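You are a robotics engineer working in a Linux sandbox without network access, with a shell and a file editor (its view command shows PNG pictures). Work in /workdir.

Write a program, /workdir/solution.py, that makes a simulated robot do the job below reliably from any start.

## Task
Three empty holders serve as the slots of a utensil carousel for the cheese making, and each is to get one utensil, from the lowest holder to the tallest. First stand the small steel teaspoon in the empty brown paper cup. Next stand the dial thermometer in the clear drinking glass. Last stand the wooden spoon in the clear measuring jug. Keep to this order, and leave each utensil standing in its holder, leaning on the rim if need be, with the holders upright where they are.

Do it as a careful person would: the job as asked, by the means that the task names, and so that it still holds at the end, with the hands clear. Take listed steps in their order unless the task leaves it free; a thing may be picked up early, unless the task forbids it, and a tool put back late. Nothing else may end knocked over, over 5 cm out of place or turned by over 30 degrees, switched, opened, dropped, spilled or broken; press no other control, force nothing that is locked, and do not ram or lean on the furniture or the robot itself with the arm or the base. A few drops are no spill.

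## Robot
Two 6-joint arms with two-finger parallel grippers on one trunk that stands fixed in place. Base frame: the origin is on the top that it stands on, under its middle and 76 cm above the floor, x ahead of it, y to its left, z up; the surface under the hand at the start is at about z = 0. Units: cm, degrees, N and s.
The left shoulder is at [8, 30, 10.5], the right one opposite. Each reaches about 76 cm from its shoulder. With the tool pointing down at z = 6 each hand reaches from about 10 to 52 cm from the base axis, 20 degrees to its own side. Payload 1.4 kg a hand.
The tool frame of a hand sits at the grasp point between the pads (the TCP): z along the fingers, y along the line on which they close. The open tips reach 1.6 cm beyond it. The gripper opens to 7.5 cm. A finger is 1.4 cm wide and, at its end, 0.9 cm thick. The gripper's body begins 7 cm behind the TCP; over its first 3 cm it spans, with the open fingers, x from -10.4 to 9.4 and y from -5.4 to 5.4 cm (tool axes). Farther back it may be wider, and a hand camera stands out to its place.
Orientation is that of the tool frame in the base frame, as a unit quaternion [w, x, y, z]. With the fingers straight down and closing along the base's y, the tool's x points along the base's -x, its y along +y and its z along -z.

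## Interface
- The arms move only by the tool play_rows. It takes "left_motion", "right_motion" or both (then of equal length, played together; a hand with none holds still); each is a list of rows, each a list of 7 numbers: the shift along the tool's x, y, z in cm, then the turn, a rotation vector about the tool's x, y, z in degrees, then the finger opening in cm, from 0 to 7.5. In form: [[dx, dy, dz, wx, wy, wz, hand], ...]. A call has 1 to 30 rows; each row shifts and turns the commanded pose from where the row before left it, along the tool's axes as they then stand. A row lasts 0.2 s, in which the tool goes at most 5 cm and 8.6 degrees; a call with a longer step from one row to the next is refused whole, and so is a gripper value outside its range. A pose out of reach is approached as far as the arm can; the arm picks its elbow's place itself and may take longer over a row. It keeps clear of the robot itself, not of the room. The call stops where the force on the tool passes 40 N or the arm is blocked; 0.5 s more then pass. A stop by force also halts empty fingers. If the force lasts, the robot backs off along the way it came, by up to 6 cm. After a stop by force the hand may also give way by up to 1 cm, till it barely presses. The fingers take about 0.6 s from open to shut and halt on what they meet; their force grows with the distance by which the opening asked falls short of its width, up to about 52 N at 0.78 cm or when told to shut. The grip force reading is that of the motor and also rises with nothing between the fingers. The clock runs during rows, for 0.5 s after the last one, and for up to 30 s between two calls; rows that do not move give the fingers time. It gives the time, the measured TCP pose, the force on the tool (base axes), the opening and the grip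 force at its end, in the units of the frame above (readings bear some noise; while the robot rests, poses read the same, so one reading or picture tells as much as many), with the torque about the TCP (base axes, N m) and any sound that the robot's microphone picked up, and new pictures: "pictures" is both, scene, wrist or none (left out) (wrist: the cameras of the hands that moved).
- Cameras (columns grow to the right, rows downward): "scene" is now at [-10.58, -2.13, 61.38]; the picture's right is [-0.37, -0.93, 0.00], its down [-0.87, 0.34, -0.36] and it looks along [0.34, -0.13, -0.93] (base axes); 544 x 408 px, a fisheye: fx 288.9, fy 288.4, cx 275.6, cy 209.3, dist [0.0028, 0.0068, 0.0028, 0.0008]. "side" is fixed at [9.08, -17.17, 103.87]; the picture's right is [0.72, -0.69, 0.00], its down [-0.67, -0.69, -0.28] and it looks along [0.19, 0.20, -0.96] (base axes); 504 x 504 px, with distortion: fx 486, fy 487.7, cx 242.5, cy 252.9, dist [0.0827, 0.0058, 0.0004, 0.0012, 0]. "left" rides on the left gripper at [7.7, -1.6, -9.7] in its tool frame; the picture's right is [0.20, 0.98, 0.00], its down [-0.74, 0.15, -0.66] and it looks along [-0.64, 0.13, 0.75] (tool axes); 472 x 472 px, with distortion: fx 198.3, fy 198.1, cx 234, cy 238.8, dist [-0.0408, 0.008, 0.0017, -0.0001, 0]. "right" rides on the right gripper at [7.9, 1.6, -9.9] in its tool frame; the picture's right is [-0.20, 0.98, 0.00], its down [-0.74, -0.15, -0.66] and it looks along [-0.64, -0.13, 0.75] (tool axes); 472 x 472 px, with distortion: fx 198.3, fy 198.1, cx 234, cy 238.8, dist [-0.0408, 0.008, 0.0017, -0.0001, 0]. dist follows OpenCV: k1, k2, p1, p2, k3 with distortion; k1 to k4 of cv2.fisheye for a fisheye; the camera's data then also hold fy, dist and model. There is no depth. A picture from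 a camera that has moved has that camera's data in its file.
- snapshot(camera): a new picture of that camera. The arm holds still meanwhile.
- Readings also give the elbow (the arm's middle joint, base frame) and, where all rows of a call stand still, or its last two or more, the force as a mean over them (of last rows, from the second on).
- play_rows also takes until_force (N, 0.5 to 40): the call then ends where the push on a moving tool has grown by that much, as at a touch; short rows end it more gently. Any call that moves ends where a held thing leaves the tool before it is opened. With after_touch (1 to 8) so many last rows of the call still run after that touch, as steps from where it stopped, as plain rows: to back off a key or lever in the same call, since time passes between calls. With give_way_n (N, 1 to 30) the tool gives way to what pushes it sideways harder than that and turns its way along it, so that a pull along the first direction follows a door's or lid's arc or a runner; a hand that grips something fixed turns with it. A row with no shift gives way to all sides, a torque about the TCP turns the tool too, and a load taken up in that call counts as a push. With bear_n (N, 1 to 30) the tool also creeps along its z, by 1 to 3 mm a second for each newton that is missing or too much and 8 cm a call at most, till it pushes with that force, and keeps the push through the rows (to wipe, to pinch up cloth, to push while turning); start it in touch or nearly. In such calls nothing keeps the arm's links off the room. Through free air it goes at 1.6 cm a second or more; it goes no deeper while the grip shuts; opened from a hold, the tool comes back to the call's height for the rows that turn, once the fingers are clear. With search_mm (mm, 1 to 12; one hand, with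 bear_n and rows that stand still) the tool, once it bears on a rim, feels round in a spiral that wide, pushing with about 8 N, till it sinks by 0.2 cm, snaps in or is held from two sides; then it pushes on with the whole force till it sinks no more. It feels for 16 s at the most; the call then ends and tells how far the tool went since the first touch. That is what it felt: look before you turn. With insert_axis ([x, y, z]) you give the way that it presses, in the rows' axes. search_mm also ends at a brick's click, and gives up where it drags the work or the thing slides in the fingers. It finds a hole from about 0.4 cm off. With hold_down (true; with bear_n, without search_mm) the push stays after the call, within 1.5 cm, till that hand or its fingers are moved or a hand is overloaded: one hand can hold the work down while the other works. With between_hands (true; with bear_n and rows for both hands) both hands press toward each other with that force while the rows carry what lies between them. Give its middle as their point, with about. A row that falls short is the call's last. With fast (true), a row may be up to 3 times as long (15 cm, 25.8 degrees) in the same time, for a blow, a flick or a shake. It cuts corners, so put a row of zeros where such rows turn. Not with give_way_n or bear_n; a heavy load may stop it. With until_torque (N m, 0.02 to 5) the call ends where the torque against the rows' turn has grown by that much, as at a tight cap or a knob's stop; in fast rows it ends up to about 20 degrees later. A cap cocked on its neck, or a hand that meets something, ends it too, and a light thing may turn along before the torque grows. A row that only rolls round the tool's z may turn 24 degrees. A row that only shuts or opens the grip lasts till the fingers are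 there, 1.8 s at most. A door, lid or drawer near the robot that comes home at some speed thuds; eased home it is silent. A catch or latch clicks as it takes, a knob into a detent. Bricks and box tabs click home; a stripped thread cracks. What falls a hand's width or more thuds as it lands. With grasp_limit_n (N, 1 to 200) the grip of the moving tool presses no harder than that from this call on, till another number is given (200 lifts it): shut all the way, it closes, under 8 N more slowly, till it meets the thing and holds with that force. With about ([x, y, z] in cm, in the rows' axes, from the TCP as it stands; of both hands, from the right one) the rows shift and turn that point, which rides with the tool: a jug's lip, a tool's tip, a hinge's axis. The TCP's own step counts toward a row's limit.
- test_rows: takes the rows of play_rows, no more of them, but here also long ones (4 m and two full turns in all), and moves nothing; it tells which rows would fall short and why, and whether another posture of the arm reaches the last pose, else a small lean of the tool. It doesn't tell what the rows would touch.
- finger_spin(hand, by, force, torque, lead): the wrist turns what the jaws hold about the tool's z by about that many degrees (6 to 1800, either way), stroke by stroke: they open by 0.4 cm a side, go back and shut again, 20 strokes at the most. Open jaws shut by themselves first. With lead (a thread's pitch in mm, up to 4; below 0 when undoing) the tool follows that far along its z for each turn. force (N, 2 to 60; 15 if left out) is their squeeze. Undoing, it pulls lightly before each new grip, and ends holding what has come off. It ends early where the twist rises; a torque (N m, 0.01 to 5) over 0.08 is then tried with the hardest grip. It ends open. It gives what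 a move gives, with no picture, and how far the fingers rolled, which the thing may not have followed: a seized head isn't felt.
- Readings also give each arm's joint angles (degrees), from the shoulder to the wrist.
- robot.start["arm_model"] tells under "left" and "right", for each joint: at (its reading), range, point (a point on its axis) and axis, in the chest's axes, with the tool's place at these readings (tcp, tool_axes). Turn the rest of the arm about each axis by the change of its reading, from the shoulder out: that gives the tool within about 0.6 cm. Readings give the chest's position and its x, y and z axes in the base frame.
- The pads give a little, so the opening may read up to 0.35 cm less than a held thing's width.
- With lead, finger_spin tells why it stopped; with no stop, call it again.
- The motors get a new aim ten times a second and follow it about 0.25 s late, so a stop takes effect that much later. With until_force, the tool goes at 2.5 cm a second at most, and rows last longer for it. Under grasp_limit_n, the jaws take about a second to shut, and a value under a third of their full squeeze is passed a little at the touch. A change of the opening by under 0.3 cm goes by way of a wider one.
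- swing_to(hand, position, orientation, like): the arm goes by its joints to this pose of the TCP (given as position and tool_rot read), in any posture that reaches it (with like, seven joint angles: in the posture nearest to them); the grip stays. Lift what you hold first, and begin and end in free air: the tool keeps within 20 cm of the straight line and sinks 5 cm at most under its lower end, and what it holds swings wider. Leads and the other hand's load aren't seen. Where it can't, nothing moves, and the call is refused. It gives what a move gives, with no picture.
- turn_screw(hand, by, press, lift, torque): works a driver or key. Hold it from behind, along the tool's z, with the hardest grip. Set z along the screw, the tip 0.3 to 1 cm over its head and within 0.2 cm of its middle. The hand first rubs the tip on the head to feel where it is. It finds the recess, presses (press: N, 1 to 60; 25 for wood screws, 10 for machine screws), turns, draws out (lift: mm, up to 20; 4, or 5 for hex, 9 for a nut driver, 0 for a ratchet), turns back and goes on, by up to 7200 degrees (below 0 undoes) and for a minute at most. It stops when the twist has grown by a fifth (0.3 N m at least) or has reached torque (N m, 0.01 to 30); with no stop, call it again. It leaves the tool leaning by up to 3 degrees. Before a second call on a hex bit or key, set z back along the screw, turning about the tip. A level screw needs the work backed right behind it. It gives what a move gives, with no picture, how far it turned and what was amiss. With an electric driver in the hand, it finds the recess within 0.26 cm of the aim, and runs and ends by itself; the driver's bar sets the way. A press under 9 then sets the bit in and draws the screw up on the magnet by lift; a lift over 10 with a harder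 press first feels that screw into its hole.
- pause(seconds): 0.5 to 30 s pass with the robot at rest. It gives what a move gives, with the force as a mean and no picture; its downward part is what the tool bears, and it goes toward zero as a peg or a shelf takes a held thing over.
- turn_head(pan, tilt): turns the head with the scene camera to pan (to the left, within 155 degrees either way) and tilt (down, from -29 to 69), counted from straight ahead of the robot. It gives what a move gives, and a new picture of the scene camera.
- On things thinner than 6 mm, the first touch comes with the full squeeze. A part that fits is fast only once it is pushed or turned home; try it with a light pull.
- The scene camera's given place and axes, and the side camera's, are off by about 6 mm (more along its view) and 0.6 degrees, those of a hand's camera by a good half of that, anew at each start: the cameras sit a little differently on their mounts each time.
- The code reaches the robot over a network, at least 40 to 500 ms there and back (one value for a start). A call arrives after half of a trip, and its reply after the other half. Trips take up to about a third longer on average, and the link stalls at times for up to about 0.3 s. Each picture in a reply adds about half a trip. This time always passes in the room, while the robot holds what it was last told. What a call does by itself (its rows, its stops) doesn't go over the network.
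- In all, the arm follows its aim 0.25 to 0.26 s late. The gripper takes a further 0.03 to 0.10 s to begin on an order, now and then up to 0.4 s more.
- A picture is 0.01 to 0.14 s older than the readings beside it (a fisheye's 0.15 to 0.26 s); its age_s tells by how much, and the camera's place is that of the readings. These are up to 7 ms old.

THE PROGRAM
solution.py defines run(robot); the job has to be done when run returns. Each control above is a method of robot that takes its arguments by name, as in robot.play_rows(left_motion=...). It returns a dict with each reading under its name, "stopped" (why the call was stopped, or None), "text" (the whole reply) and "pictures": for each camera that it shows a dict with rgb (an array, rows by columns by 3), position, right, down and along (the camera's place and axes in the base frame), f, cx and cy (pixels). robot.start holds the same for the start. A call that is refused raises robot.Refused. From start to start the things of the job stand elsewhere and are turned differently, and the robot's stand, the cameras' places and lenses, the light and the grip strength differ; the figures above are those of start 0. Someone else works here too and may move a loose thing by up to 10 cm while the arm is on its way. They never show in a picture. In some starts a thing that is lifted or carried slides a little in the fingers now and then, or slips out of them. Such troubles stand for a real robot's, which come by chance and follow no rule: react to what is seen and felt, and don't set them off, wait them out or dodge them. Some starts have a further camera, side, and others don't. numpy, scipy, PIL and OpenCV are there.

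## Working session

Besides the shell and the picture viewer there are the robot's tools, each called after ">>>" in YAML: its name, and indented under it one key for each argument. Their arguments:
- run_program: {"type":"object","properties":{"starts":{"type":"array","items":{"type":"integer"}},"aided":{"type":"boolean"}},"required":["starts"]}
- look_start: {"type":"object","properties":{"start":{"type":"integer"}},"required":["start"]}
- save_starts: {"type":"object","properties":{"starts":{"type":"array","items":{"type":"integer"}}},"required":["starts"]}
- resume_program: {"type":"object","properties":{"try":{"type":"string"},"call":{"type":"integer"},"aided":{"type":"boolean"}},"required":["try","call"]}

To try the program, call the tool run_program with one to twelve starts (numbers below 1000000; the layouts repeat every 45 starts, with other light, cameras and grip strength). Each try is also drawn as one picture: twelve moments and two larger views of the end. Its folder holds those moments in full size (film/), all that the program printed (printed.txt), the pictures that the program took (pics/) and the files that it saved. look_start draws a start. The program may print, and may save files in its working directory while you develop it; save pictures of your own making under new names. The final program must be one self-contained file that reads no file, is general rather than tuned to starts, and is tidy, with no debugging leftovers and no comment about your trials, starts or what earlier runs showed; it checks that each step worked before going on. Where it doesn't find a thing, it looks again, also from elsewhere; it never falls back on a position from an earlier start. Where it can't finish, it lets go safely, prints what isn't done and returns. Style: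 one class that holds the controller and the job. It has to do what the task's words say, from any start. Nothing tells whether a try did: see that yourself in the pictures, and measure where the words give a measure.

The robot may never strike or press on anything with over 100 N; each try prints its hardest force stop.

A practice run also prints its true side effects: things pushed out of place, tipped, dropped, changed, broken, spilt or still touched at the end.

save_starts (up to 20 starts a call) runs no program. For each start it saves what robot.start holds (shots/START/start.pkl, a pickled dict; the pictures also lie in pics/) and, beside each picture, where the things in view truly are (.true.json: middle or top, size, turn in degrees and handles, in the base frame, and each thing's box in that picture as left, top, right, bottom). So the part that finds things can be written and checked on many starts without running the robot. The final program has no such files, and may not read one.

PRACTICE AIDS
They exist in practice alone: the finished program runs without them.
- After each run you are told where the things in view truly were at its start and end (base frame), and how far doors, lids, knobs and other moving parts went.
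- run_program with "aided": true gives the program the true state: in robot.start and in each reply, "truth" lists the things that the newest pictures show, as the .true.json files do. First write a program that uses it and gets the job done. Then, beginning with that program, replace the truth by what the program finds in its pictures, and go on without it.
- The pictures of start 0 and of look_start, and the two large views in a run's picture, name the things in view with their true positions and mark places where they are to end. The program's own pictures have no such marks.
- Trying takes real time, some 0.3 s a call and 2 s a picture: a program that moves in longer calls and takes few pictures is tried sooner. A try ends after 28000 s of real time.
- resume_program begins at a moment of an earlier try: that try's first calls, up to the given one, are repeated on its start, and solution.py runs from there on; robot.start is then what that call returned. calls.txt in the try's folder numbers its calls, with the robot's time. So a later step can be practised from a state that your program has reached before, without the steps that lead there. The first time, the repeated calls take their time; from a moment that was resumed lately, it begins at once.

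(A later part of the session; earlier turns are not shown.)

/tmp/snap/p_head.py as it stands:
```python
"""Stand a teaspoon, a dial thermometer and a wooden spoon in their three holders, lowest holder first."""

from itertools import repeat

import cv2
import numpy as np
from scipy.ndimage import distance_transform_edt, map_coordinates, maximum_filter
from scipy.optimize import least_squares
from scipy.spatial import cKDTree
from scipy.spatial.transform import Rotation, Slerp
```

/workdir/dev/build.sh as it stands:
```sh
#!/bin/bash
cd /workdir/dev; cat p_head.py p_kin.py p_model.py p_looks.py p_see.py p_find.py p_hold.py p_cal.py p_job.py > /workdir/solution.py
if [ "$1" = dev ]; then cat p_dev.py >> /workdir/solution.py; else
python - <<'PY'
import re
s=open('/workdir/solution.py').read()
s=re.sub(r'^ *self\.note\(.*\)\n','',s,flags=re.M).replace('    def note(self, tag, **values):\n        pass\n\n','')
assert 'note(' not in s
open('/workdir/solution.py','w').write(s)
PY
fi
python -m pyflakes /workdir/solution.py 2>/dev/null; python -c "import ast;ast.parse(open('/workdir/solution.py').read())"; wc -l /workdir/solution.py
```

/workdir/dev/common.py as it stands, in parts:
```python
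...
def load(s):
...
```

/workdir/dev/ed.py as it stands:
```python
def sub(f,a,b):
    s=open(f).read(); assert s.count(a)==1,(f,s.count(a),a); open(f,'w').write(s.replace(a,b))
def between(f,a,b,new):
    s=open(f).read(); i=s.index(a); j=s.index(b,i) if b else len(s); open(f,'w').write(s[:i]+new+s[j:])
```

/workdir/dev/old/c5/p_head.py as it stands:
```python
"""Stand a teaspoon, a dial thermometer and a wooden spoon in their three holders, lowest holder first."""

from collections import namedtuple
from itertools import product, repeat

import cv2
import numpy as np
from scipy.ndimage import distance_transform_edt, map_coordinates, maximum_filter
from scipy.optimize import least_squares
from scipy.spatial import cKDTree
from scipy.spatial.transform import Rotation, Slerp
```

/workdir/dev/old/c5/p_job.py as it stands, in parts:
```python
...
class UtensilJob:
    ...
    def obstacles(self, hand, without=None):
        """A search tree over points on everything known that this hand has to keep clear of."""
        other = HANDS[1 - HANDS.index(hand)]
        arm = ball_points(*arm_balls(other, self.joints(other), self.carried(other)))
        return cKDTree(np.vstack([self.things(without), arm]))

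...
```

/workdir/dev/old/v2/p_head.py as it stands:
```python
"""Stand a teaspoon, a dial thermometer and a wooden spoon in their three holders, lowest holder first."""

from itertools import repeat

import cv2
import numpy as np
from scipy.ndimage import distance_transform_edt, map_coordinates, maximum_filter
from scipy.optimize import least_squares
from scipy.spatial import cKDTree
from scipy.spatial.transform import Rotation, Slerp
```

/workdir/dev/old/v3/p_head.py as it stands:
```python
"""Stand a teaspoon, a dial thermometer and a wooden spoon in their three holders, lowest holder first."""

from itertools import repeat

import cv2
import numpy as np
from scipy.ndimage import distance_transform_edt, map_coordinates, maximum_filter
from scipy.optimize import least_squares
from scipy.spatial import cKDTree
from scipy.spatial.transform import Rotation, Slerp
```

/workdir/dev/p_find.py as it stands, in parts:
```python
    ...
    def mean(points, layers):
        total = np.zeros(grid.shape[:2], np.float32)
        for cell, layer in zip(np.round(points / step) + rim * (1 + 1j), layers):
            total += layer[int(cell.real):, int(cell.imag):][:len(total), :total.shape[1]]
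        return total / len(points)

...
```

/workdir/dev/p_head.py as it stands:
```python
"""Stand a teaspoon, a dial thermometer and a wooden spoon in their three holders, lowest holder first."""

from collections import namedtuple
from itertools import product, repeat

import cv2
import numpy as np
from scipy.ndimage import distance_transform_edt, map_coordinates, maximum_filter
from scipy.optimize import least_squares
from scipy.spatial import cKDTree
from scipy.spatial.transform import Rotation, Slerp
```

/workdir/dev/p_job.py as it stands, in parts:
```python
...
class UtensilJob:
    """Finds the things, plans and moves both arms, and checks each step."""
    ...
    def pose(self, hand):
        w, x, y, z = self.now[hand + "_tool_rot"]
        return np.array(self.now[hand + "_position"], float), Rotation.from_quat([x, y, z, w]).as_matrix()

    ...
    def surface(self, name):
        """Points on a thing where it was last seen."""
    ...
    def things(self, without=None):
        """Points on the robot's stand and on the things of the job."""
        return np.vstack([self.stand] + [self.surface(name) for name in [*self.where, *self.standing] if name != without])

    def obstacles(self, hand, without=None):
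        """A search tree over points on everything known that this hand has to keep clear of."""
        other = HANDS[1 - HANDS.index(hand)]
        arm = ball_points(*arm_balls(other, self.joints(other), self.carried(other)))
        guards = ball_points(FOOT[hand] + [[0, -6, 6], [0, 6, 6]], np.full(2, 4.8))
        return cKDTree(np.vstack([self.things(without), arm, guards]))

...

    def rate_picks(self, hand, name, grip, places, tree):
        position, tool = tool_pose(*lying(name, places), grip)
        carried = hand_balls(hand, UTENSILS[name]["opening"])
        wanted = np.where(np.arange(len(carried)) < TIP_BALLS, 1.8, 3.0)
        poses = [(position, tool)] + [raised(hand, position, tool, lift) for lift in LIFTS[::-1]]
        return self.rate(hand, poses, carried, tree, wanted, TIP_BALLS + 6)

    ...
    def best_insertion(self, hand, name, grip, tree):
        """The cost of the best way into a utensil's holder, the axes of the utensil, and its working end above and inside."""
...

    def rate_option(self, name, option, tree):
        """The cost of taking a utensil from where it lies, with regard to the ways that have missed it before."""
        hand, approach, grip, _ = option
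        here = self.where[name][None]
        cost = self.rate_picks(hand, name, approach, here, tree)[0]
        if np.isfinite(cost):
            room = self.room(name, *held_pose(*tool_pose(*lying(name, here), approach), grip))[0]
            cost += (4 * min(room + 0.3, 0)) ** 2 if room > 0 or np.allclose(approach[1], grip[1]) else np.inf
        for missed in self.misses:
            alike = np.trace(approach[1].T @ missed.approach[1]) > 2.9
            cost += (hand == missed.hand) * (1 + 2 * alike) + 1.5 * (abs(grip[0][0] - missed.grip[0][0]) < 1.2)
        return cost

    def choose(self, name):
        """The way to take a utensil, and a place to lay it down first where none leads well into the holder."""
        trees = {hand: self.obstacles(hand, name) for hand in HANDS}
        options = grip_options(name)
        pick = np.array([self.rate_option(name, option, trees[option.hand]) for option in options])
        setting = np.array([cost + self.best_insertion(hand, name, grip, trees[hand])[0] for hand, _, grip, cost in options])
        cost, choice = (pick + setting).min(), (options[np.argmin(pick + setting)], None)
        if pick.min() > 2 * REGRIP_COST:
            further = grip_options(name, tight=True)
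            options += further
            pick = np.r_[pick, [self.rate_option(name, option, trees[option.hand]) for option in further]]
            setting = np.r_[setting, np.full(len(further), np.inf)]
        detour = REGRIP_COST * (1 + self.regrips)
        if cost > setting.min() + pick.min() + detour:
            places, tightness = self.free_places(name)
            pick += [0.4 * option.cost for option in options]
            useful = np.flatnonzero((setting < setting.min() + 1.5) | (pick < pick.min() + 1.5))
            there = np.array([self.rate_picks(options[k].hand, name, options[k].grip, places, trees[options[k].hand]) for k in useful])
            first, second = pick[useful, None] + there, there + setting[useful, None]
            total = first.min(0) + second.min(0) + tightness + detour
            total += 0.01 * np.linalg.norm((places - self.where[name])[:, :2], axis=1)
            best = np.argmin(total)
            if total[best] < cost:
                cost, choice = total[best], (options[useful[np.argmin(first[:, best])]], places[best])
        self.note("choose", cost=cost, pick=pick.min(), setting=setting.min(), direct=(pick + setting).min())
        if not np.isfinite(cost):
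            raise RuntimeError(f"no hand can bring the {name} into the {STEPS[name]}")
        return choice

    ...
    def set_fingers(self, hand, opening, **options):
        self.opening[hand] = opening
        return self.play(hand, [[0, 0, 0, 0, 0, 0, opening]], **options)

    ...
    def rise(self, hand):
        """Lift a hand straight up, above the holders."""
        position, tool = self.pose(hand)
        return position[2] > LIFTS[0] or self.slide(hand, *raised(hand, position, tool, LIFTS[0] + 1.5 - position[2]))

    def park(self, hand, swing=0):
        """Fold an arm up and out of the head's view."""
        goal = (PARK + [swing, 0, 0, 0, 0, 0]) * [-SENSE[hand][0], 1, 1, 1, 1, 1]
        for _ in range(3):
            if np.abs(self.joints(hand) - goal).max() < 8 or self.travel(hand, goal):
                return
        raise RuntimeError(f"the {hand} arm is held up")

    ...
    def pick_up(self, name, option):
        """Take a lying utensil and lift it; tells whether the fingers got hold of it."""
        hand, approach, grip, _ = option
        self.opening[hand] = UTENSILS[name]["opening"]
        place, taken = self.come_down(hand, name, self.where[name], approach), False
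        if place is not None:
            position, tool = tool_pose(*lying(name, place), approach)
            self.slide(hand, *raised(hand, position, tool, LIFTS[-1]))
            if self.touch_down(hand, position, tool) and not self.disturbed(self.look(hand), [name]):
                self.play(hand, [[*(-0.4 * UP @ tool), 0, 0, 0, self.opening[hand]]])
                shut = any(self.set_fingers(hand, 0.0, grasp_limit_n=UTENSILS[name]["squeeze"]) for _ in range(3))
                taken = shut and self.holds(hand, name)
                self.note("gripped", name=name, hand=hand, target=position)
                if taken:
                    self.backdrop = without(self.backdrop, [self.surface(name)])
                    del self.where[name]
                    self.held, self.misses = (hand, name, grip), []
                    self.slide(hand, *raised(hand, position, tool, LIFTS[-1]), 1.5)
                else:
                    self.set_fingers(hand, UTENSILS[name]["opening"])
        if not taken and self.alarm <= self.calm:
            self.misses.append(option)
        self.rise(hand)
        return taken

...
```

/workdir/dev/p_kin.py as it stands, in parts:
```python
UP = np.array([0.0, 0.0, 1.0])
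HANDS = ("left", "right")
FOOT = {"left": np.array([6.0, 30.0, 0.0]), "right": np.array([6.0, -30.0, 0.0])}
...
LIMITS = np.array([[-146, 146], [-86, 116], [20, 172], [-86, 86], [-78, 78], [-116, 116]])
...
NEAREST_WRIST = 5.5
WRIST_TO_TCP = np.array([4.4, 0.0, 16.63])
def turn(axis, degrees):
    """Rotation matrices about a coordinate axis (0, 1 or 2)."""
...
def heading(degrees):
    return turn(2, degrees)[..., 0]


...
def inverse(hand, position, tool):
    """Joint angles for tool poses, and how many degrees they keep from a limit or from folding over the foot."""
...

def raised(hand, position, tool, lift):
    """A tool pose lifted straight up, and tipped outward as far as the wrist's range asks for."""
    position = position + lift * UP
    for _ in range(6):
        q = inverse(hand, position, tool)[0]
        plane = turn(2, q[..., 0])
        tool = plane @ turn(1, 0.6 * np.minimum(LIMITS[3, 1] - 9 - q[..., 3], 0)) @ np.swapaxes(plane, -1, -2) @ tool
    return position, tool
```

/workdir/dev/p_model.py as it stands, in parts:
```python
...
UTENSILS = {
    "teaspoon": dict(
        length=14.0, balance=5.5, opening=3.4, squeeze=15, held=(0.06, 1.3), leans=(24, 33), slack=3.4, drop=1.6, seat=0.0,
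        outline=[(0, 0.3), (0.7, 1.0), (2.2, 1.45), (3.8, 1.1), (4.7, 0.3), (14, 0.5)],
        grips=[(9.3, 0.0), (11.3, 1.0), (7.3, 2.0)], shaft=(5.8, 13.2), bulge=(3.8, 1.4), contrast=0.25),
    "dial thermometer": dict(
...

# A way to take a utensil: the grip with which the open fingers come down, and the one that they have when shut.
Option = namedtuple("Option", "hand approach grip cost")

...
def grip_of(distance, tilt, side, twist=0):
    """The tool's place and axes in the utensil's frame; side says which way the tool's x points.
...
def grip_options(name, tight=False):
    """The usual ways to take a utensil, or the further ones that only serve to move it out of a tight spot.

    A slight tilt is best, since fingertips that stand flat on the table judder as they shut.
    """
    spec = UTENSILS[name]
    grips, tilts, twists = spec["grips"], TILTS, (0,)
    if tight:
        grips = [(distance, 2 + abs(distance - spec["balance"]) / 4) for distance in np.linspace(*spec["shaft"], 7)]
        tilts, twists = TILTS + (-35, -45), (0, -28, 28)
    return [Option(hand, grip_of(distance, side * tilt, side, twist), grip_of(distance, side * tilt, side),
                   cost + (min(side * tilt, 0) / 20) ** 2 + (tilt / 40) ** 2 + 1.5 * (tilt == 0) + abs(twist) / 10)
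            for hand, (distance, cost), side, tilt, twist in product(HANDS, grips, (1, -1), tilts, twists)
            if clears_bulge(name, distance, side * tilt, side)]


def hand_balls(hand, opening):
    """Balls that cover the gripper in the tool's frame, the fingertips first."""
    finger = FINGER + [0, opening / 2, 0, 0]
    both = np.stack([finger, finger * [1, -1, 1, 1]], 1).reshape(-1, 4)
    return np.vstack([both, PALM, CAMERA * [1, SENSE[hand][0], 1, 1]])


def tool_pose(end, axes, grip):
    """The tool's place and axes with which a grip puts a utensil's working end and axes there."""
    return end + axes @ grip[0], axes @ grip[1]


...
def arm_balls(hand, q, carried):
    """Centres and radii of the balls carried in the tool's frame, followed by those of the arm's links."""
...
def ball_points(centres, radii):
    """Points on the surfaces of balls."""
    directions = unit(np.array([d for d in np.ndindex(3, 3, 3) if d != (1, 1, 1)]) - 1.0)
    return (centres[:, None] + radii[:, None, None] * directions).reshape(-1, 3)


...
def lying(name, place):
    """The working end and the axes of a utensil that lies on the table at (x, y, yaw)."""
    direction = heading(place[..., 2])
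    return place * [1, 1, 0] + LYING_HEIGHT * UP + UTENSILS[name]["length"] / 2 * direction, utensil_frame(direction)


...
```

>>> run_program:
  starts: [0]
  aided: true

```text
start 0: the program ran to its end; ended at 201 s after 904 calls; force stops 0; side effects: none; picture: runs/034_start0/film.png
truly, at the start (base frame, cm): teaspoon middle [10.0, -9.9, 0.7], turned 56.0 degrees; paper cup middle [29.7, -16.7, 4.0], turned 24.0 degrees; dial thermometer middle [31.9, 15.3, 0.6], turned 85.0 degrees; drinking glass middle [45.0, -9.2, 5.6], turned -170.0 degrees; wooden spoon middle [21.4, 8.0, 0.8], turned -100.0 degrees; measuring jug middle [45.1, 10.3, 7.3], turned 98.0 degrees; paper cup of salt middle [33.1, -34.7, 4.0], turned 10.0 degrees; dough scraper middle [47.7, -27.4, 0.6], turned 90.0 degrees; ricotta basket middle [47.0, 38.5, 3.6], turned -90.0 degrees; dough scraper middle [46.1, -23.2, 0.9], turned -93.0 degrees; ricotta basket middle [60.0, 39.0, 3.6], turned -73.0 degrees; hob plus button middle [40.6, -52.7, 3.8], slid to -0.0 (shut 0.0, open 0.2); hob minus button middle [44.6, -52.7, 3.8], slid to -0.0 (shut 0.0, open 0.2); steel dish middle [27.7, -51.5, 1.6], turned -90.0 degrees; ladle middle [26.5, 62.0, 4.4], turned -88.0 degrees; hob power button middle [59.0, -52.7, 3.8], slid to -0.0 (shut 0.0, open 0.2)
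truly, at the end (base frame, cm): teaspoon middle [10.0, -9.9, 0.7], turned 56.0 degrees; paper cup middle [29.7, -16.7, 4.0], turned 24.0 degrees; dial thermometer middle [31.9, 15.3, 0.6], turned 85.0 degrees; drinking glass middle [45.0, -9.2, 5.6], turned -170.0 degrees; wooden spoon middle [21.4, 8.0, 0.8], turned -100.0 degrees; measuring jug middle [45.1, 10.3, 7.3], turned 98.0 degrees
truly, parts that move: hob plus button slides from 0 (shut) to 2 (open) mm: -0 at the start, -0 to -0 on the way, -0 at the end; hob minus button slides from 0 (shut) to 2 (open) mm: -0 at the start, -0 to -0 on the way, -0 at the end; hob power button slides from 0 (shut) to 2 (open) mm: -0 at the start, -0 to -0 on the way, -0 at the end
```

```bash
cd /workdir/dev; ./build.sh; python - <<'EOF'
import pickle,re,collections
O=pickle.load(open('/workdir/runs/034_start0/probe.pkl','rb'))
C=collections.Counter(re.sub(r'[-0-9.]+','#',o[3]['text'])[:150] for o in O)
for k,v in C.most_common(6): print(v,k)
b=[o for o in O if 'short' in o[3]['text'] and 'itself' in o[3]['text']]; print(len(b)); print({k:str(v)[:420] for k,v in (b or O)[0][3].items()})
EOF
```

```text
1288 /workdir/solution.py
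358 every row is in reach
46 right hand would fall short: row #, #, #, #, #, # (row #: the arm would meet the robot's body; short by # cm and # degrees; no clear posture reaches t
40 left hand would fall short: row #, #, #, #, #, # (row #: the arm would meet the robot's body; short by # cm and # degrees; no clear posture reaches th
37 right hand would fall short: row #, #, #, #, #, #, #, #, # (row #: the arm would meet the other arm; short by # cm and # degrees; no clear posture rea
27 left hand would fall short: row #, #, #, #, # (row #: the arm would meet the robot's body; short by # cm and # degrees; no clear posture reaches the l
24 right hand would fall short: row #, #, #, #, #, #, #, # (row #: the arm would meet the robot's body; short by # cm and # degrees; no clear posture rea
0
{'stopped': 'None', 'text': 'every row is in reach', 'every row is in reach': '', 'truth': "[{'name': 'teaspoon', 'centre': [10.0, -9.9, 0.7], 'size': [14.0, 2.9, 1.4], 'yaw': 56.0, 'tilt': 0, 'foot_top_z': [0.0, 1.4], 'handles': [[8.9, -11.5, 0.7]]}, {'name': 'paper cup', 'centre': [29.7, -16.7, 4.0], 'size': [11.2, 11.2, 8.0], 'yaw': 24.0, 'tilt': 0, 'foot_top_z': [0.0, 8.0]}, {'name': 'dial thermometer', 'centre': [31.9, 15.3, 0.6], 'size': [24.5, 5.0, 1.2], 'yaw': 85.0, 'tilt': 0, 'foot_top_z': [0.0, 1."}
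```

```bash
cd /workdir/dev; export OMP_NUM_THREADS=1 OPENBLAS_NUM_THREADS=1; cat > g1.py <<'EOF'
from an import *
import re,collections
from scipy.optimize import minimize
O=pickle.load(open('/workdir/runs/034_start0/probe.pkl','rb')); D=[]; why=collections.Counter()
for hand,foot,Q,r in O:
    t=r['text']; m=re.search(r'row ([0-9, ]+) \(row (\d+): ([^;]*)',t); rows=[int(x) for x in m.group(1).split(',')] if m else []
    if m: why[hand==foot,m.group(3)]+=1
    if any(k<14 for k in rows): continue
    first=min(rows)-14 if rows else 9
    for k in range(max(first-2,0),min(first+1,9)): D.append((hand,foot,Q[k],k>=first))
print(why,len(D))
C=np.array([(arm_balls(h,q,hand_balls(h,3.4))[0][:-4]-FOOT[f])*[1,np.sign(FOOT[f][1]),1] for h,f,q,_ in D]); R=arm_balls('left',D[0][2],hand_balls('left',3.4))[1][:-4]
Y=np.array([d[3] for d in D]); own=np.array([d[0]==d[1] for d in D]); pickle.dump((D,C,R,Y,own),open('/tmp/g1.pkl','wb'))
def dist(p,C):
    x0,hx,hy,top=p[:4]; q=np.abs(C-[x0,0,0])-[hx,hy,top]
    return (np.linalg.norm(np.maximum(q,0),axis=-1)-R)
for nm,S in(('own',own),('other',~own)):
    def loss(p):
        off=np.r_[np.full(6,p[5]),np.full(6,p[6]),np.zeros(11),np.full(3,p[7]),np.full(7,p[8])]
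        d=(dist(p,C[S])+off).min(1)-p[4]; return np.log1p(np.exp(np.where(Y[S],d,-d)*2)).mean()
    r=minimize(loss,[0,1,1,9,6,0,0,0,0],method='Powell'); p=r.x; off=np.r_[np.full(6,p[5]),np.full(6,p[6]),np.zeros(11),np.full(3,p[7]),np.full(7,p[8])]
    G=dist(p,C[S])+off; d=G.min(1)-p[4]
    print(nm,S.sum(),p,r.fun,'blocked',np.percentile(d[Y[S]],[50,90,99]),'free',np.percentile(d[~Y[S]],[1,10,50]),collections.Counter(G[Y[S]].argmin(1)).most_common(8))
EOF
python g1.py
```

```text
Counter({(True, "the arm would meet the robot's body"): 225, (False, 'the arm would meet the other arm'): 206, (False, "the arm would meet the robot's body"): 111}) 2064
own 1077 [ -0.3 -12.4  -6.7   1.   23.3   5.   -0.2   1.6   0. ] 0.5314760245056942 blocked [0.  1.8 9.8] free [-1.1  0.1  1.7] [(np.int64(23), 79), (np.int64(9), 52), (np.int64(8), 49), (np.int64(11), 6), (np.int64(7), 5), (np.int64(10), 5), (np.int64(6), 5), (np.int64(14), 5)]
other 987 [-22.7  19.7  -2.4   6.6  10.   -1.8  -2.3   1.4  -2.5] 0.7119854345910137 blocked [-0.4  2.1  7.2] free [-2.  -0.3  1.6] [(np.int64(6), 37), (np.int64(1), 37), (np.int64(7), 32), (np.int64(11), 31), (np.int64(10), 27), (np.int64(27), 26), (np.int64(0), 24), (np.int64(9), 23)]
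```

```bash
cd /workdir/dev; export OMP_NUM_THREADS=1 OPENBLAS_NUM_THREADS=1; python - <<'EOF'
from ed import *
between('p_kin.py','def raised(',None,'''def raised(hand, position, tool, lift):
    """A tool pose lifted up, and tipped and shifted outward as far as the wrist asks for."""
    position = position + lift * UP
    for _ in range(6):
        q = inverse(hand, position, tool)[0]
        plane = turn(2, q[..., 0])
        tool = plane @ turn(1, 0.6 * np.minimum(LIMITS[3, 1] - 9 - q[..., 3], 0)) @ np.swapaxes(plane, -1, -2) @ tool
        radius = ((position - tool @ WRIST_TO_TCP - FOOT[hand]) * plane[..., 0]).sum(-1, keepdims=True)
        position = position + np.clip(NEAREST_WRIST + 4 - radius, 0, lift / 16) * plane[..., 0]
    return position, tool
''')
sub('p_job.py','''        guards = ball_points(FOOT[hand] + [[0, -6, 6], [0, 6, 6]], np.full(2, 4.8))
        return cKDTree(np.vstack([self.things(without), arm, guards]))''','''        return cKDTree(np.vstack([self.things(without), arm]))''')
sub('p_model.py','''# A way to take a utensil: the grip with which the open fingers come down, and the one that they have when shut.
Option = namedtuple("Option", "hand approach grip cost")''','''# A way to take a utensil: the grip with which the open fingers come down, and the one that they have when shut.
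Option = namedtuple("Option", "hand opening approach grip cost")''')
sub('p_model.py','(0, -28, 28)','(0, -28, 28, -52, 52)')
sub('p_model.py','''    return [Option(hand, grip_of(distance, side * tilt, side, twist), grip_of(distance, side * tilt, side),
''','''    return [Option(hand, spec["opening"] / np.cos(np.radians(twist)),
                   grip_of(distance, side * tilt, side, twist), grip_of(distance, side * tilt, side),
''')
sub('p_job.py','''    def rate_picks(self, hand, name, grip, places, tree):
        position, tool = tool_pose(*lying(name, places), grip)
        carried = hand_balls(hand, UTENSILS[name]["opening"])''','''    def rate_picks(self, hand, name, grip, places, tree, opening=None):
        position, tool = tool_pose(*lying(name, places), grip)
        carried = hand_balls(hand, opening or UTENSILS[name]["opening"])''')
sub('p_job.py','''        hand, approach, grip, _ = option
        here = self.where[name][None]
        cost = self.rate_picks(hand, name, approach, here, tree)[0]''','''        hand, opening, approach, grip, _ = option
        here = self.where[name][None]
        cost = self.rate_picks(hand, name, approach, here, tree, opening)[0]''')
sub('p_job.py','''        setting = np.array([cost + self.best_insertion(hand, name, grip, trees[hand])[0] for hand, _, grip, cost in options])''','''        setting = np.array([cost + self.best_insertion(hand, name, grip, trees[hand])[0] for hand, *_, grip, cost in options])''')
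sub('p_job.py','''        hand, approach, grip, _ = option
        self.opening[hand] = UTENSILS[name]["opening"]
''','''        hand, opening, approach, grip, _ = option
        self.opening[hand] = opening
''')
sub('p_job.py','''                else:
                    self.set_fingers(hand, UTENSILS[name]["opening"])''','''                else:
                    self.set_fingers(hand, opening)''')
sub('p_job.py','''    def rate_option(self''','''    def permitted(self, hand, position, tool):
        """Whether the robot's own rule for keeping clear of itself lets a hand take a pose."""
        here, axes = self.pose(hand)
        row = [*(position - here) @ axes, *Rotation.from_matrix(axes.T @ tool).as_rotvec(degrees=True), 4.0]
        return "no clear posture" not in self.robot.test_rows(**{hand + "_motion": [row]})["text"]

    def rate_option(self''')
EOF
./build.sh; cat > x9.py <<'EOF'


def run(robot):
    import pickle
    job = UtensilJob(robot)
    for hand in HANDS:
        job.rise(hand); job.park(hand)
    rng = np.random.default_rng(1); out = []; name = "teaspoon"
    job.where = {"paper cup": np.array([37., -18, 0]), "drinking glass": np.array([52., -3, 0]), "measuring jug": np.array([48., 15, 0])}
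    options = grip_options(name) + grip_options(name, True); texts = []
    real = robot.test_rows
    class R:
        def test_rows(self, **k):
            r = real(**k); texts.append(r["text"]); return r
    job.robot = R()
    while len(out) < 40:
        place = FOOT["right"] + rng.uniform(8, 19) * heading(rng.uniform(-10, 100)); place[2] = rng.uniform(0, 360)
        job.where[name] = place
        if np.linalg.norm((job.surface(name) - FOOT["right"])[:, :2], axis=1).min() < 5: continue
        trees = {h: job.obstacles(h, name) for h in HANDS}
        cost = np.array([job.rate_option(name, o, trees[o.hand]) + 0.4 * o.cost for o in options]); res = []
        for k in np.argsort(cost)[:60]:
            if not np.isfinite(cost[k]): break
            o = options[k]; p, t = tool_pose(*lying(name, place), o.approach)
            res.append((k, cost[k], job.permitted(o.hand, p - 0.5 * UP, t)))
            if res[-1][2] and o.opening < 4.5: break
        out.append((place, np.isfinite(cost).sum(), res))
    pickle.dump((out, texts), open("probe.pkl", "wb"))
EOF
cat x9.py >> ../solution.py
```

```text
1296 /workdir/solution.py
```

>>> run_program:
  starts: [0]
  aided: true

```text
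start 0: the program ran to its end; ended at 229 s after 251 calls; force stops 0; side effects: none; picture: runs/035_start0/film.png
truly, at the start (base frame, cm): teaspoon middle [10.0, -9.9, 0.7], turned 56.0 degrees; paper cup middle [29.7, -16.7, 4.0], turned 24.0 degrees; dial thermometer middle [31.9, 15.3, 0.6], turned 85.0 degrees; drinking glass middle [45.0, -9.2, 5.6], turned -170.0 degrees; wooden spoon middle [21.4, 8.0, 0.8], turned -100.0 degrees; measuring jug middle [45.1, 10.3, 7.3], turned 98.0 degrees; paper cup of salt middle [33.1, -34.7, 4.0], turned 10.0 degrees; dough scraper middle [47.7, -27.4, 0.6], turned 90.0 degrees; ricotta basket middle [47.0, 38.5, 3.6], turned -90.0 degrees; dough scraper middle [46.1, -23.2, 0.9], turned -93.0 degrees; ricotta basket middle [60.0, 39.0, 3.6], turned -73.0 degrees; hob plus button middle [40.6, -52.7, 3.8], slid to -0.0 (shut 0.0, open 0.2); hob minus button middle [44.6, -52.7, 3.8], slid to -0.0 (shut 0.0, open 0.2); steel dish middle [27.7, -51.5, 1.6], turned -90.0 degrees; ladle middle [26.5, 62.0, 4.4], turned -88.0 degrees; hob power button middle [59.0, -52.7, 3.8], slid to -0.0 (shut 0.0, open 0.2)
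truly, at the end (base frame, cm): teaspoon middle [10.0, -9.9, 0.7], turned 56.0 degrees; paper cup middle [29.7, -16.7, 4.0], turned 24.0 degrees; dial thermometer middle [31.9, 15.3, 0.6], turned 85.0 degrees; drinking glass middle [45.0, -9.2, 5.6], turned -170.0 degrees; wooden spoon middle [21.4, 8.0, 0.8], turned -100.0 degrees; measuring jug middle [45.1, 10.3, 7.3], turned 98.0 degrees
truly, parts that move: hob plus button slides from 0 (shut) to 2 (open) mm: -0 at the start, -0 to -0 on the way, -0 at the end; hob minus button slides from 0 (shut) to 2 (open) mm: -0 at the start, -0 to -0 on the way, -0 at the end; hob power button slides from 0 (shut) to 2 (open) mm: -0 at the start, -0 to -0 on the way, -0 at the end
```

```bash
cd /workdir/dev; ./build.sh; python - <<'EOF'
from an import *
import re,collections
out,texts=pickle.load(open('/workdir/runs/035_start0/probe.pkl','rb'))
for k,v in collections.Counter(re.sub(r'[-0-9.]+','#',t)[5:260] for t in texts).most_common(7): print(v,k)
opts=grip_options('teaspoon')+grip_options('teaspoon',True)
for place,n,res in sorted(out,key=lambda o:np.linalg.norm((o[0]-FOOT['right'])[:2])):
    ok=[(i,k,c) for i,(k,c,p) in enumerate(res) if p]; d=lambda x:'#%d %s o%.1f c%.0f'%(x[0],opts[x[1]].hand[0],opts[x[1]].opening,x[2])
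    if not ok or ok[0][0]>3 or ok[0][2]>6: print(place.round(),n,len(res),d(ok[0]) if ok else 'NONE',d(ok[-1]) if len(ok)>1 else '')
EOF
```

```text
1296 /workdir/solution.py
63 hand would fall short: row # (row #: the arm would meet the robot's body; short by # cm and # degrees; no clear posture reaches the last pose from here)
39  hand would fall short: row # (row #: the arm would meet the robot's body; short by # cm and # degrees; no clear posture reaches the last pose from here)
35  hand would fall short: row # (row #: joint # at its end (# is at the shoulder); short by # cm and # degrees; no clear posture reaches the last pose from here)
34  hand would fall short: row # (row #: the arm would meet the robot's body; short by # cm and # degrees; no clear posture reaches the last pose from here; it does with the tool turned by [#, #, #] degrees about the base axes)
32  row is in reach
16 hand would fall short: row # (row #: the arm would meet the robot's body; short by # cm and # degrees; no clear posture reaches the last pose from here; it does with the tool turned by [#, #, #] degrees about the base axes)
6  hand would fall short: row # (row #: the arm would meet the robot's body; short by # cm and # degrees; another posture of the arm reaches the last pose)
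[ 10. -23. 331.] 0 0 NONE 
[ 10. -22. 307.] 15 15 NONE 
[ 14. -27. 275.] 84 60 #9 r o5.5 c6 #48 r o5.5 c9
[ 16. -30. 308.] 26 5 #4 r o3.4 c6 
[ 16. -27. 270.] 168 23 #22 r o3.9 c3 
[ 11. -21. 290.] 108 13 #12 r o3.4 c4 
[  9. -19. 109.] 14 14 NONE 
[ 14. -21.  71.] 54 18 #17 l o3.4 c7 
[  5. -16.  52.] 104 60 NONE 
[ 15. -16. 330.] 534 6 #5 r o3.4 c0 
```

```bash
cd /workdir/dev; wc -l p_*; cat build.sh; cat p_head* p_kin* p_model*
```

```text
  146 p_aided.py
   27 p_cal.py
   53 p_dev.py
   40 p_exp.py
   57 p_find.py
   12 p_head.py
  157 p_hold.py
  654 p_job.py
   69 p_kin.py
   15 p_looks.py
  197 p_model.py
  120 p_see.py
 1547 total
#!/bin/bash
cd /workdir/dev; cat p_head.py p_kin.py p_model.py p_looks.py p_see.py p_find.py p_hold.py p_cal.py p_job.py > /workdir/solution.py
if [ "$1" = dev ]; then cat p_dev.py >> /workdir/solution.py; else
python - <<'PY'
import re
s=open('/workdir/solution.py').read()
s=re.sub(r'^ *self\.note\(.*\)\n','',s,flags=re.M).replace('    def note(self, tag, **values):\n        pass\n\n','')
assert 'note(' not in s
open('/workdir/solution.py','w').write(s)
PY
fi
python -m pyflakes /workdir/solution.py 2>/dev/null; python -c "import ast;ast.parse(open('/workdir/solution.py').read())"; wc -l /workdir/solution.py
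"""Stand a teaspoon, a dial thermometer and a wooden spoon in their three holders, lowest holder first."""

from collections import namedtuple
from itertools import product, repeat

import cv2
import numpy as np
from scipy.ndimage import distance_transform_edt, map_coordinates, maximum_filter
from scipy.optimize import least_squares
from scipy.spatial import cKDTree
from scipy.spatial.transform import Rotation, Slerp

UP = np.array([0.0, 0.0, 1.0])
HANDS = ("left", "right")
FOOT = {"left": np.array([6.0, 30.0, 0.0]), "right": np.array([6.0, -30.0, 0.0])}
SENSE = {"left": np.array([-1, 1, 1, 1, -1, -1]), "right": np.ones(6)}
LIMITS = np.array([[-146, 146], [-86, 116], [20, 172], [-86, 86], [-78, 78], [-116, 116]])
SHOULDER = np.array([2.0, 10.5])
UPPER_ARM, FOREARM, FOREARM_SKEW, WRIST = 26.4, 25.22, -13.76, 7.4
NEAREST_WRIST = 5.5
WRIST_TO_TCP = np.array([4.4, 0.0, 16.63])


def turn(axis, degrees):
    """Rotation matrices about a coordinate axis (0, 1 or 2)."""
    angle = np.radians(np.asarray(degrees, float))
    i, j = (axis + 1) % 3, (axis + 2) % 3
    matrix = np.zeros(angle.shape + (3, 3))
    matrix[..., axis, axis] = 1
    matrix[..., i, i] = matrix[..., j, j] = np.cos(angle)
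    matrix[..., j, i] = np.sin(angle)
    matrix[..., i, j] = -np.sin(angle)
    return matrix


def heading(degrees):
    return turn(2, degrees)[..., 0]


def forward(hand, q):
    """Joint centres from the shoulder to the TCP, the wrist's frame and the tool's frame."""
    q = np.asarray(q, float)
    plane = turn(2, q[..., 0])
    upper = plane @ turn(1, q[..., 1])
    fore = plane @ turn(1, q[..., 1] + q[..., 2] + FOREARM_SKEW)
    wrist = plane @ turn(1, q[..., 1] + q[..., 2] + q[..., 3])
    tool = wrist @ turn(0, q[..., 4]) @ turn(2, q[..., 5])
    steps = [FOOT[hand] + SHOULDER[0] * plane[..., 0] + SHOULDER[1] * UP, UPPER_ARM * upper[..., 2],
             FOREARM * fore[..., 2], WRIST * wrist[..., 2], tool @ WRIST_TO_TCP]
    return np.cumsum(steps, axis=0), wrist, tool


def inverse(hand, position, tool):
    """Joint angles for tool poses, and how many degrees they keep from a limit or from folding over the foot."""
    centre = position - tool @ WRIST_TO_TCP - FOOT[hand]
    yaw = np.degrees(np.arctan2(centre[..., 1], centre[..., 0]))
    local = turn(2, -yaw) @ tool
    pitch = (np.arctan2(local[..., 0, 2], local[..., 2, 2]) + np.pi / 4) % (2 * np.pi) - np.pi / 4
    swing = -np.arcsin(np.clip(local[..., 1, 2], -1, 1))
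    roll = np.arctan2(local[..., 1, 0], local[..., 1, 1])
    radius = np.hypot(centre[..., 0], centre[..., 1])
    out = radius - WRIST * np.sin(pitch) - SHOULDER[0]
    up = centre[..., 2] - WRIST * np.cos(pitch) - SHOULDER[1]
    cosine = (out ** 2 + up ** 2 - UPPER_ARM ** 2 - FOREARM ** 2) / (2 * UPPER_ARM * FOREARM)
    bend = np.arccos(np.clip(cosine, -1, 1))
    lift = np.arctan2(out, up) - np.arctan2(FOREARM * np.sin(bend), UPPER_ARM + FOREARM * np.cos(bend))
    elbow = bend - np.radians(FOREARM_SKEW)
    q = np.stack([yaw, *np.degrees([lift, elbow, pitch - lift - elbow, swing, roll])], -1)
    return q, np.minimum(np.minimum(q - LIMITS[:, 0], LIMITS[:, 1] - q).min(-1), 2 * (radius - NEAREST_WRIST))


def raised(hand, position, tool, lift):
    """A tool pose lifted up, and tipped and shifted outward as far as the wrist asks for."""
    position = position + lift * UP
    for _ in range(6):
        q = inverse(hand, position, tool)[0]
        plane = turn(2, q[..., 0])
        tool = plane @ turn(1, 0.6 * np.minimum(LIMITS[3, 1] - 9 - q[..., 3], 0)) @ np.swapaxes(plane, -1, -2) @ tool
        radius = ((position - tool @ WRIST_TO_TCP - FOOT[hand]) * plane[..., 0]).sum(-1, keepdims=True)
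        position = position + np.clip(NEAREST_WRIST + 4 - radius, 0, lift / 16) * plane[..., 0]
    return position, tool


# Utensils run from the working end (which goes into the holder) to the top end. They are let go at one of
# their leans, with some slack to the rim and a small drop to the holder's floor.
# outline: (distance from the working end, half width); grips: (distance, cost of choosing it);
# shaft: from where to where it can be taken to be moved out of a tight spot;
# bulge: (distance, height) of the bowl or dial next to the shaft; contrast: how much it stands out in a picture.
UTENSILS = {
    "teaspoon": dict(
        length=14.0, balance=5.5, opening=3.4, squeeze=15, held=(0.06, 1.3), leans=(24, 33), slack=3.4, drop=1.6, seat=0.0,
        outline=[(0, 0.3), (0.7, 1.0), (2.2, 1.45), (3.8, 1.1), (4.7, 0.3), (14, 0.5)],
        grips=[(9.3, 0.0), (11.3, 1.0), (7.3, 2.0)], shaft=(5.8, 13.2), bulge=(3.8, 1.4), contrast=0.25),
    "dial thermometer": dict(
        length=24.5, balance=18.0, opening=3.4, squeeze=200, held=(0.08, 0.6), leans=(31, 33), slack=1.75, drop=0.0, seat=1.5,
        outline=[(0, 0.2), (19.3, 0.25), (20.3, 1.9), (22, 2.5), (23.7, 1.9), (24.5, 0.4)],
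        grips=[(17.3, 0.0), (16.0, 0.3), (14.0, 1.5), (12.0, 3.0)], shaft=(1.5, 18.0), bulge=(19.8, 1.2), contrast=0.12),
    "wooden spoon": dict(
        length=29.9, balance=12.0, opening=4.0, squeeze=200, held=(0.7, 1.5), leans=(14, 22), slack=2.5, drop=0.9, seat=0.0,
        outline=[(0, 0.4), (1.2, 1.7), (4, 2.4), (6.8, 1.7), (8.6, 0.5), (29.9, 0.5)],
        grips=[(18.5, 0.0), (21.5, 0.5), (25.0, 1.5), (16.0, 0.8), (12.5, 2.0)], shaft=(10.0, 28.5), bulge=(7.0, 1.6), contrast=0.22),
}
# Holders are cones; floor is the height of the inner bottom.
HOLDERS = {
    "paper cup": dict(height=8.0, rim=5.35, foot=4.7, floor=0.6, tones=(-0.18, -0.18)),
    "drinking glass": dict(height=11.2, rim=4.75, foot=3.6, floor=1.4, tones=(0.0, 0.05)),
    "measuring jug": dict(height=14.5, rim=6.15, foot=4.95, floor=0.5, tones=(0.1, 0.33)),
}
STEPS = {"teaspoon": "paper cup", "dial thermometer": "drinking glass", "wooden spoon": "measuring jug"}
LYING_HEIGHT = 0.5
FINGER = np.array([[0, 0.4, 1.0, 0.6], [0, 0.6, -0.3, 0.9], [-0.6, 0.9, -1.9, 1.4], [-2.1, 0.9, -1.3, 1.2],
                   [-1, 1.5, -4, 1.9], [-3.7, 1.3, -3.8, 1.6], [-6, 1.2, -5.1, 1.6], [-8.6, 1.0, -5.9, 1.6]])
PALM = np.array([[x, y, -7.7, 2.5] for x in (-8, -4.6, -1.2) for y in (-2.6, 2.6)] + [[-4.4, 0, -12, 3.3]])
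CAMERA = np.array([[8.3, 1.7, -10.5, 2.1], [4.8, 1.0, -11.3, 1.2], [1.5, 0.5, -12, 1.3]])
FINGER_SLANT = 36
TILTS = (20, 10, 0, -12, -24)
TIP_BALLS, LINK_BALLS, SELF_LINKS = 6, 11, 7

# A way to take a utensil: the grip with which the open fingers come down, and the one that they have when shut.
Option = namedtuple("Option", "hand opening approach grip cost")


def unit(vector):
    return vector / np.linalg.norm(vector, axis=-1, keepdims=True)


def utensil_frame(direction, roll=0.0):
    """Axes of a utensil: x towards its working end, z through its underside."""
    across = unit(np.cross(direction, UP))
    return np.stack([direction, across, np.cross(direction, across)], -1) @ turn(0, roll)


def utensil_balls(name, step=1.2):
    """Balls (x, y, z, radius) that cover a utensil in its own frame, the working end at the origin."""
    spec = UTENSILS[name]
    along = np.linspace(0.3, spec["length"] - 0.3, int(spec["length"] / step) + 1)
    half = np.interp(along, *np.transpose(spec["outline"]))
    radius = np.minimum(half, 0.7)
    return np.array([[-a, side * (h - r), 0, r] for a, h, r in zip(along, half, radius)
                     for side in ((-1, 1) if h > r else (0,))])


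def grip_of(distance, tilt, side, twist=0):
    """The tool's place and axes in the utensil's frame; side says which way the tool's x points.

    With a twist the fingers straddle the utensil askew, and turn it on the table as they shut.
    """
    axes = turn(2, twist) @ turn(1, tilt) @ turn(2, 0 if side > 0 else 180)
    reach = (1.6 + 0.7 * abs(np.tan(np.radians(tilt)))) - LYING_HEIGHT / np.cos(np.radians(tilt))
    return np.array([-distance, 0, 0]) - reach * axes[:, 2], axes


def clears_bulge(name, distance, tilt, side):
    """Whether the slanting backs of the fingers pass over a utensil's bowl or dial with this grip."""
    place, height = UTENSILS[name]["bulge"]
    behind = side * (place - distance)
    return behind < 0 or (behind - 0.7) * np.tan(np.radians(FINGER_SLANT - side * tilt)) > height


def grip_options(name, tight=False):
    """The usual ways to take a utensil, or the further ones that only serve to move it out of a tight spot.

    A slight tilt is best, since fingertips that stand flat on the table judder as they shut.
    """
    spec = UTENSILS[name]
    grips, tilts, twists = spec["grips"], TILTS, (0,)
    if tight:
        grips = [(distance, 2 + abs(distance - spec["balance"]) / 4) for distance in np.linspace(*spec["shaft"], 7)]
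        tilts, twists = TILTS + (-35, -45), (0, -28, 28, -52, 52)
    return [Option(hand, spec["opening"] / np.cos(np.radians(twist)),
                   grip_of(distance, side * tilt, side, twist), grip_of(distance, side * tilt, side),
                   cost + (min(side * tilt, 0) / 20) ** 2 + (tilt / 40) ** 2 + 1.5 * (tilt == 0) + abs(twist) / 10)
            for hand, (distance, cost), side, tilt, twist in product(HANDS, grips, (1, -1), tilts, twists)
            if clears_bulge(name, distance, side * tilt, side)]


def hand_balls(hand, opening):
    """Balls that cover the gripper in the tool's frame, the fingertips first."""
    finger = FINGER + [0, opening / 2, 0, 0]
    both = np.stack([finger, finger * [1, -1, 1, 1]], 1).reshape(-1, 4)
    return np.vstack([both, PALM, CAMERA * [1, SENSE[hand][0], 1, 1]])


def tool_pose(end, axes, grip):
    """The tool's place and axes with which a grip puts a utensil's working end and axes there."""
    return end + axes @ grip[0], axes @ grip[1]


def held_pose(position, tool, grip):
    """The working end and the axes of a utensil in a grip."""
    axes = tool @ np.swapaxes(grip[1], -1, -2)
    return position - (axes @ grip[0][..., None])[..., 0], axes


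def held_balls(name, grip):
    """Balls that cover a held utensil in the tool's frame, its working end first."""
    balls = utensil_balls(name, 2.0)
    return np.c_[(balls[:, :3] - grip[0]) @ grip[1], balls[:, 3]]


def arm_balls(hand, q, carried):
    """Centres and radii of the balls carried in the tool's frame, followed by those of the arm's links."""
    (shoulder, elbow, knuckle, wrist, tcp), wrist_axes, tool = forward(hand, q)
    crook = elbow + 6.0 * unit(np.cross(knuckle - elbow, wrist_axes[..., 1])) + 0.06 * (knuckle - elbow)
    links = [(wrist, 4.0), (wrist - 5.5 * wrist_axes[..., 0], 4.2), (knuckle, 4.7)]
    links += [(crook + part * (knuckle - crook), 4.5) for part in (0.75, 0.5, 0.25)] + [(crook, 5.0), (elbow, 5.5)]
    links += [(shoulder + part * (elbow - shoulder), 4.3) for part in (0.75, 0.5, 0.25)]
    centres = np.concatenate([tcp[..., None, :] + carried[:, :3] @ np.swapaxes(tool, -1, -2),
                              np.stack([centre for centre, _ in links], -2)], -2)
    return centres, np.r_[carried[:, 3], [radius for _, radius in links]]


def free_space(centres, radii, tree, grounded=0):
    """The gap from each ball of an arm to the room, the table and the arm itself; the first balls may be grounded."""
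    gaps = np.minimum(tree.query(centres, distance_upper_bound=11)[0], 11)
    gaps[..., grounded:] = np.minimum(gaps[..., grounded:], centres[..., grounded:, 2])
    gaps[..., -2:] = 11
    apart = np.linalg.norm(centres[..., :-LINK_BALLS, None, :] - centres[..., None, -SELF_LINKS:, :], axis=-1)
    gaps[..., :-LINK_BALLS] = np.minimum(gaps[..., :-LINK_BALLS], (apart - radii[-SELF_LINKS:]).min(-1))
    return gaps - radii


def hidden_share(eye, points, centres, radii):
    """For each set of balls: the share of the points that an eye sees in line with it."""
    along = (centres - eye) @ np.swapaxes(unit(points - eye), -1, -2)
    missed = np.sum((centres - eye) ** 2, -1, keepdims=True) - along ** 2
    return (missed < (radii[:, None] + 0.8) ** 2).any(-2).mean(-1)


def cone_points(centre, spec, step=0.8):
    """Points on the wall of a holder."""
    ring = heading(np.linspace(0, 360, int(2 * np.pi * spec["rim"] / step), endpoint=False))
    rise = np.linspace(0, 1, int(spec["height"] / step) + 2)[:, None, None]
    return (centre + (spec["foot"] + (spec["rim"] - spec["foot"]) * rise) * ring + spec["height"] * rise * UP).reshape(-1, 3)


def utensil_points(name, end, axes):
    balls = utensil_balls(name)
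    return ball_points(end + balls[:, :3] @ axes.T, balls[:, 3])


def ball_points(centres, radii):
    """Points on the surfaces of balls."""
    directions = unit(np.array([d for d in np.ndindex(3, 3, 3) if d != (1, 1, 1)]) - 1.0)
    return (centres[:, None] + radii[:, None, None] * directions).reshape(-1, 3)


def jug_handle(centre, yaws):
    """For each direction, points along the jug's handle, which reaches out at the top and hangs down."""
    out, height = np.transpose([(7, 13), (8.3, 13), (9.2, 12), (9.4, 10.5), (9.4, 9), (9.3, 7.5), (9.2, 6), (9.2, 4.7)])
    return centre + out[:, None] * heading(yaws)[:, None] + height[:, None] * UP


def lying(name, place):
    """The working end and the axes of a utensil that lies on the table at (x, y, yaw)."""
    direction = heading(place[..., 2])
    return place * [1, 1, 0] + LYING_HEIGHT * UP + UTENSILS[name]["length"] / 2 * direction, utensil_frame(direction)


def leaning(holder, azimuth, foothold=None):
    """The working end and the axes of a utensil on a holder's rim, from the holder's middle.

    The utensil points down towards the azimuth. It stands at a foothold (a complex number), or else near the wall.
    """
    spec = HOLDERS[holder]
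    if foothold is None:
        foothold = (spec["foot"] - 1) * np.exp(1j * np.radians(azimuth))
    end = np.stack(np.broadcast_arrays(foothold.real, foothold.imag, spec["floor"] + 0.2), -1)
    return end, utensil_frame(unit(end - (spec["height"] * UP - (spec["rim"] - 0.5) * heading(azimuth))))


def stand_balls():
    """Centres and radii of balls that cover the head, its leaning mast and the feet of both arms."""
    balls = [(0, 0, 1.5, 4.7), (0, 0, 5.5, 3.7), (-15, 0, 62, 10)] + [(2.4 - 0.3 * z, 0, z, 2.5) for z in range(9, 55, 3)]
    for x, y, _ in FOOT.values():
        balls += [(x, y, 3, 4.8), (x, y, 9, 5.5)]
        balls += [(x + dx, y + dy, -0.2, 1.8) for dx in (-2.2, 0, 2.2) for dy in np.linspace(-8.5, 8.5, 8)]
    return np.array(balls)[:, :3], np.array(balls)[:, 3]
```

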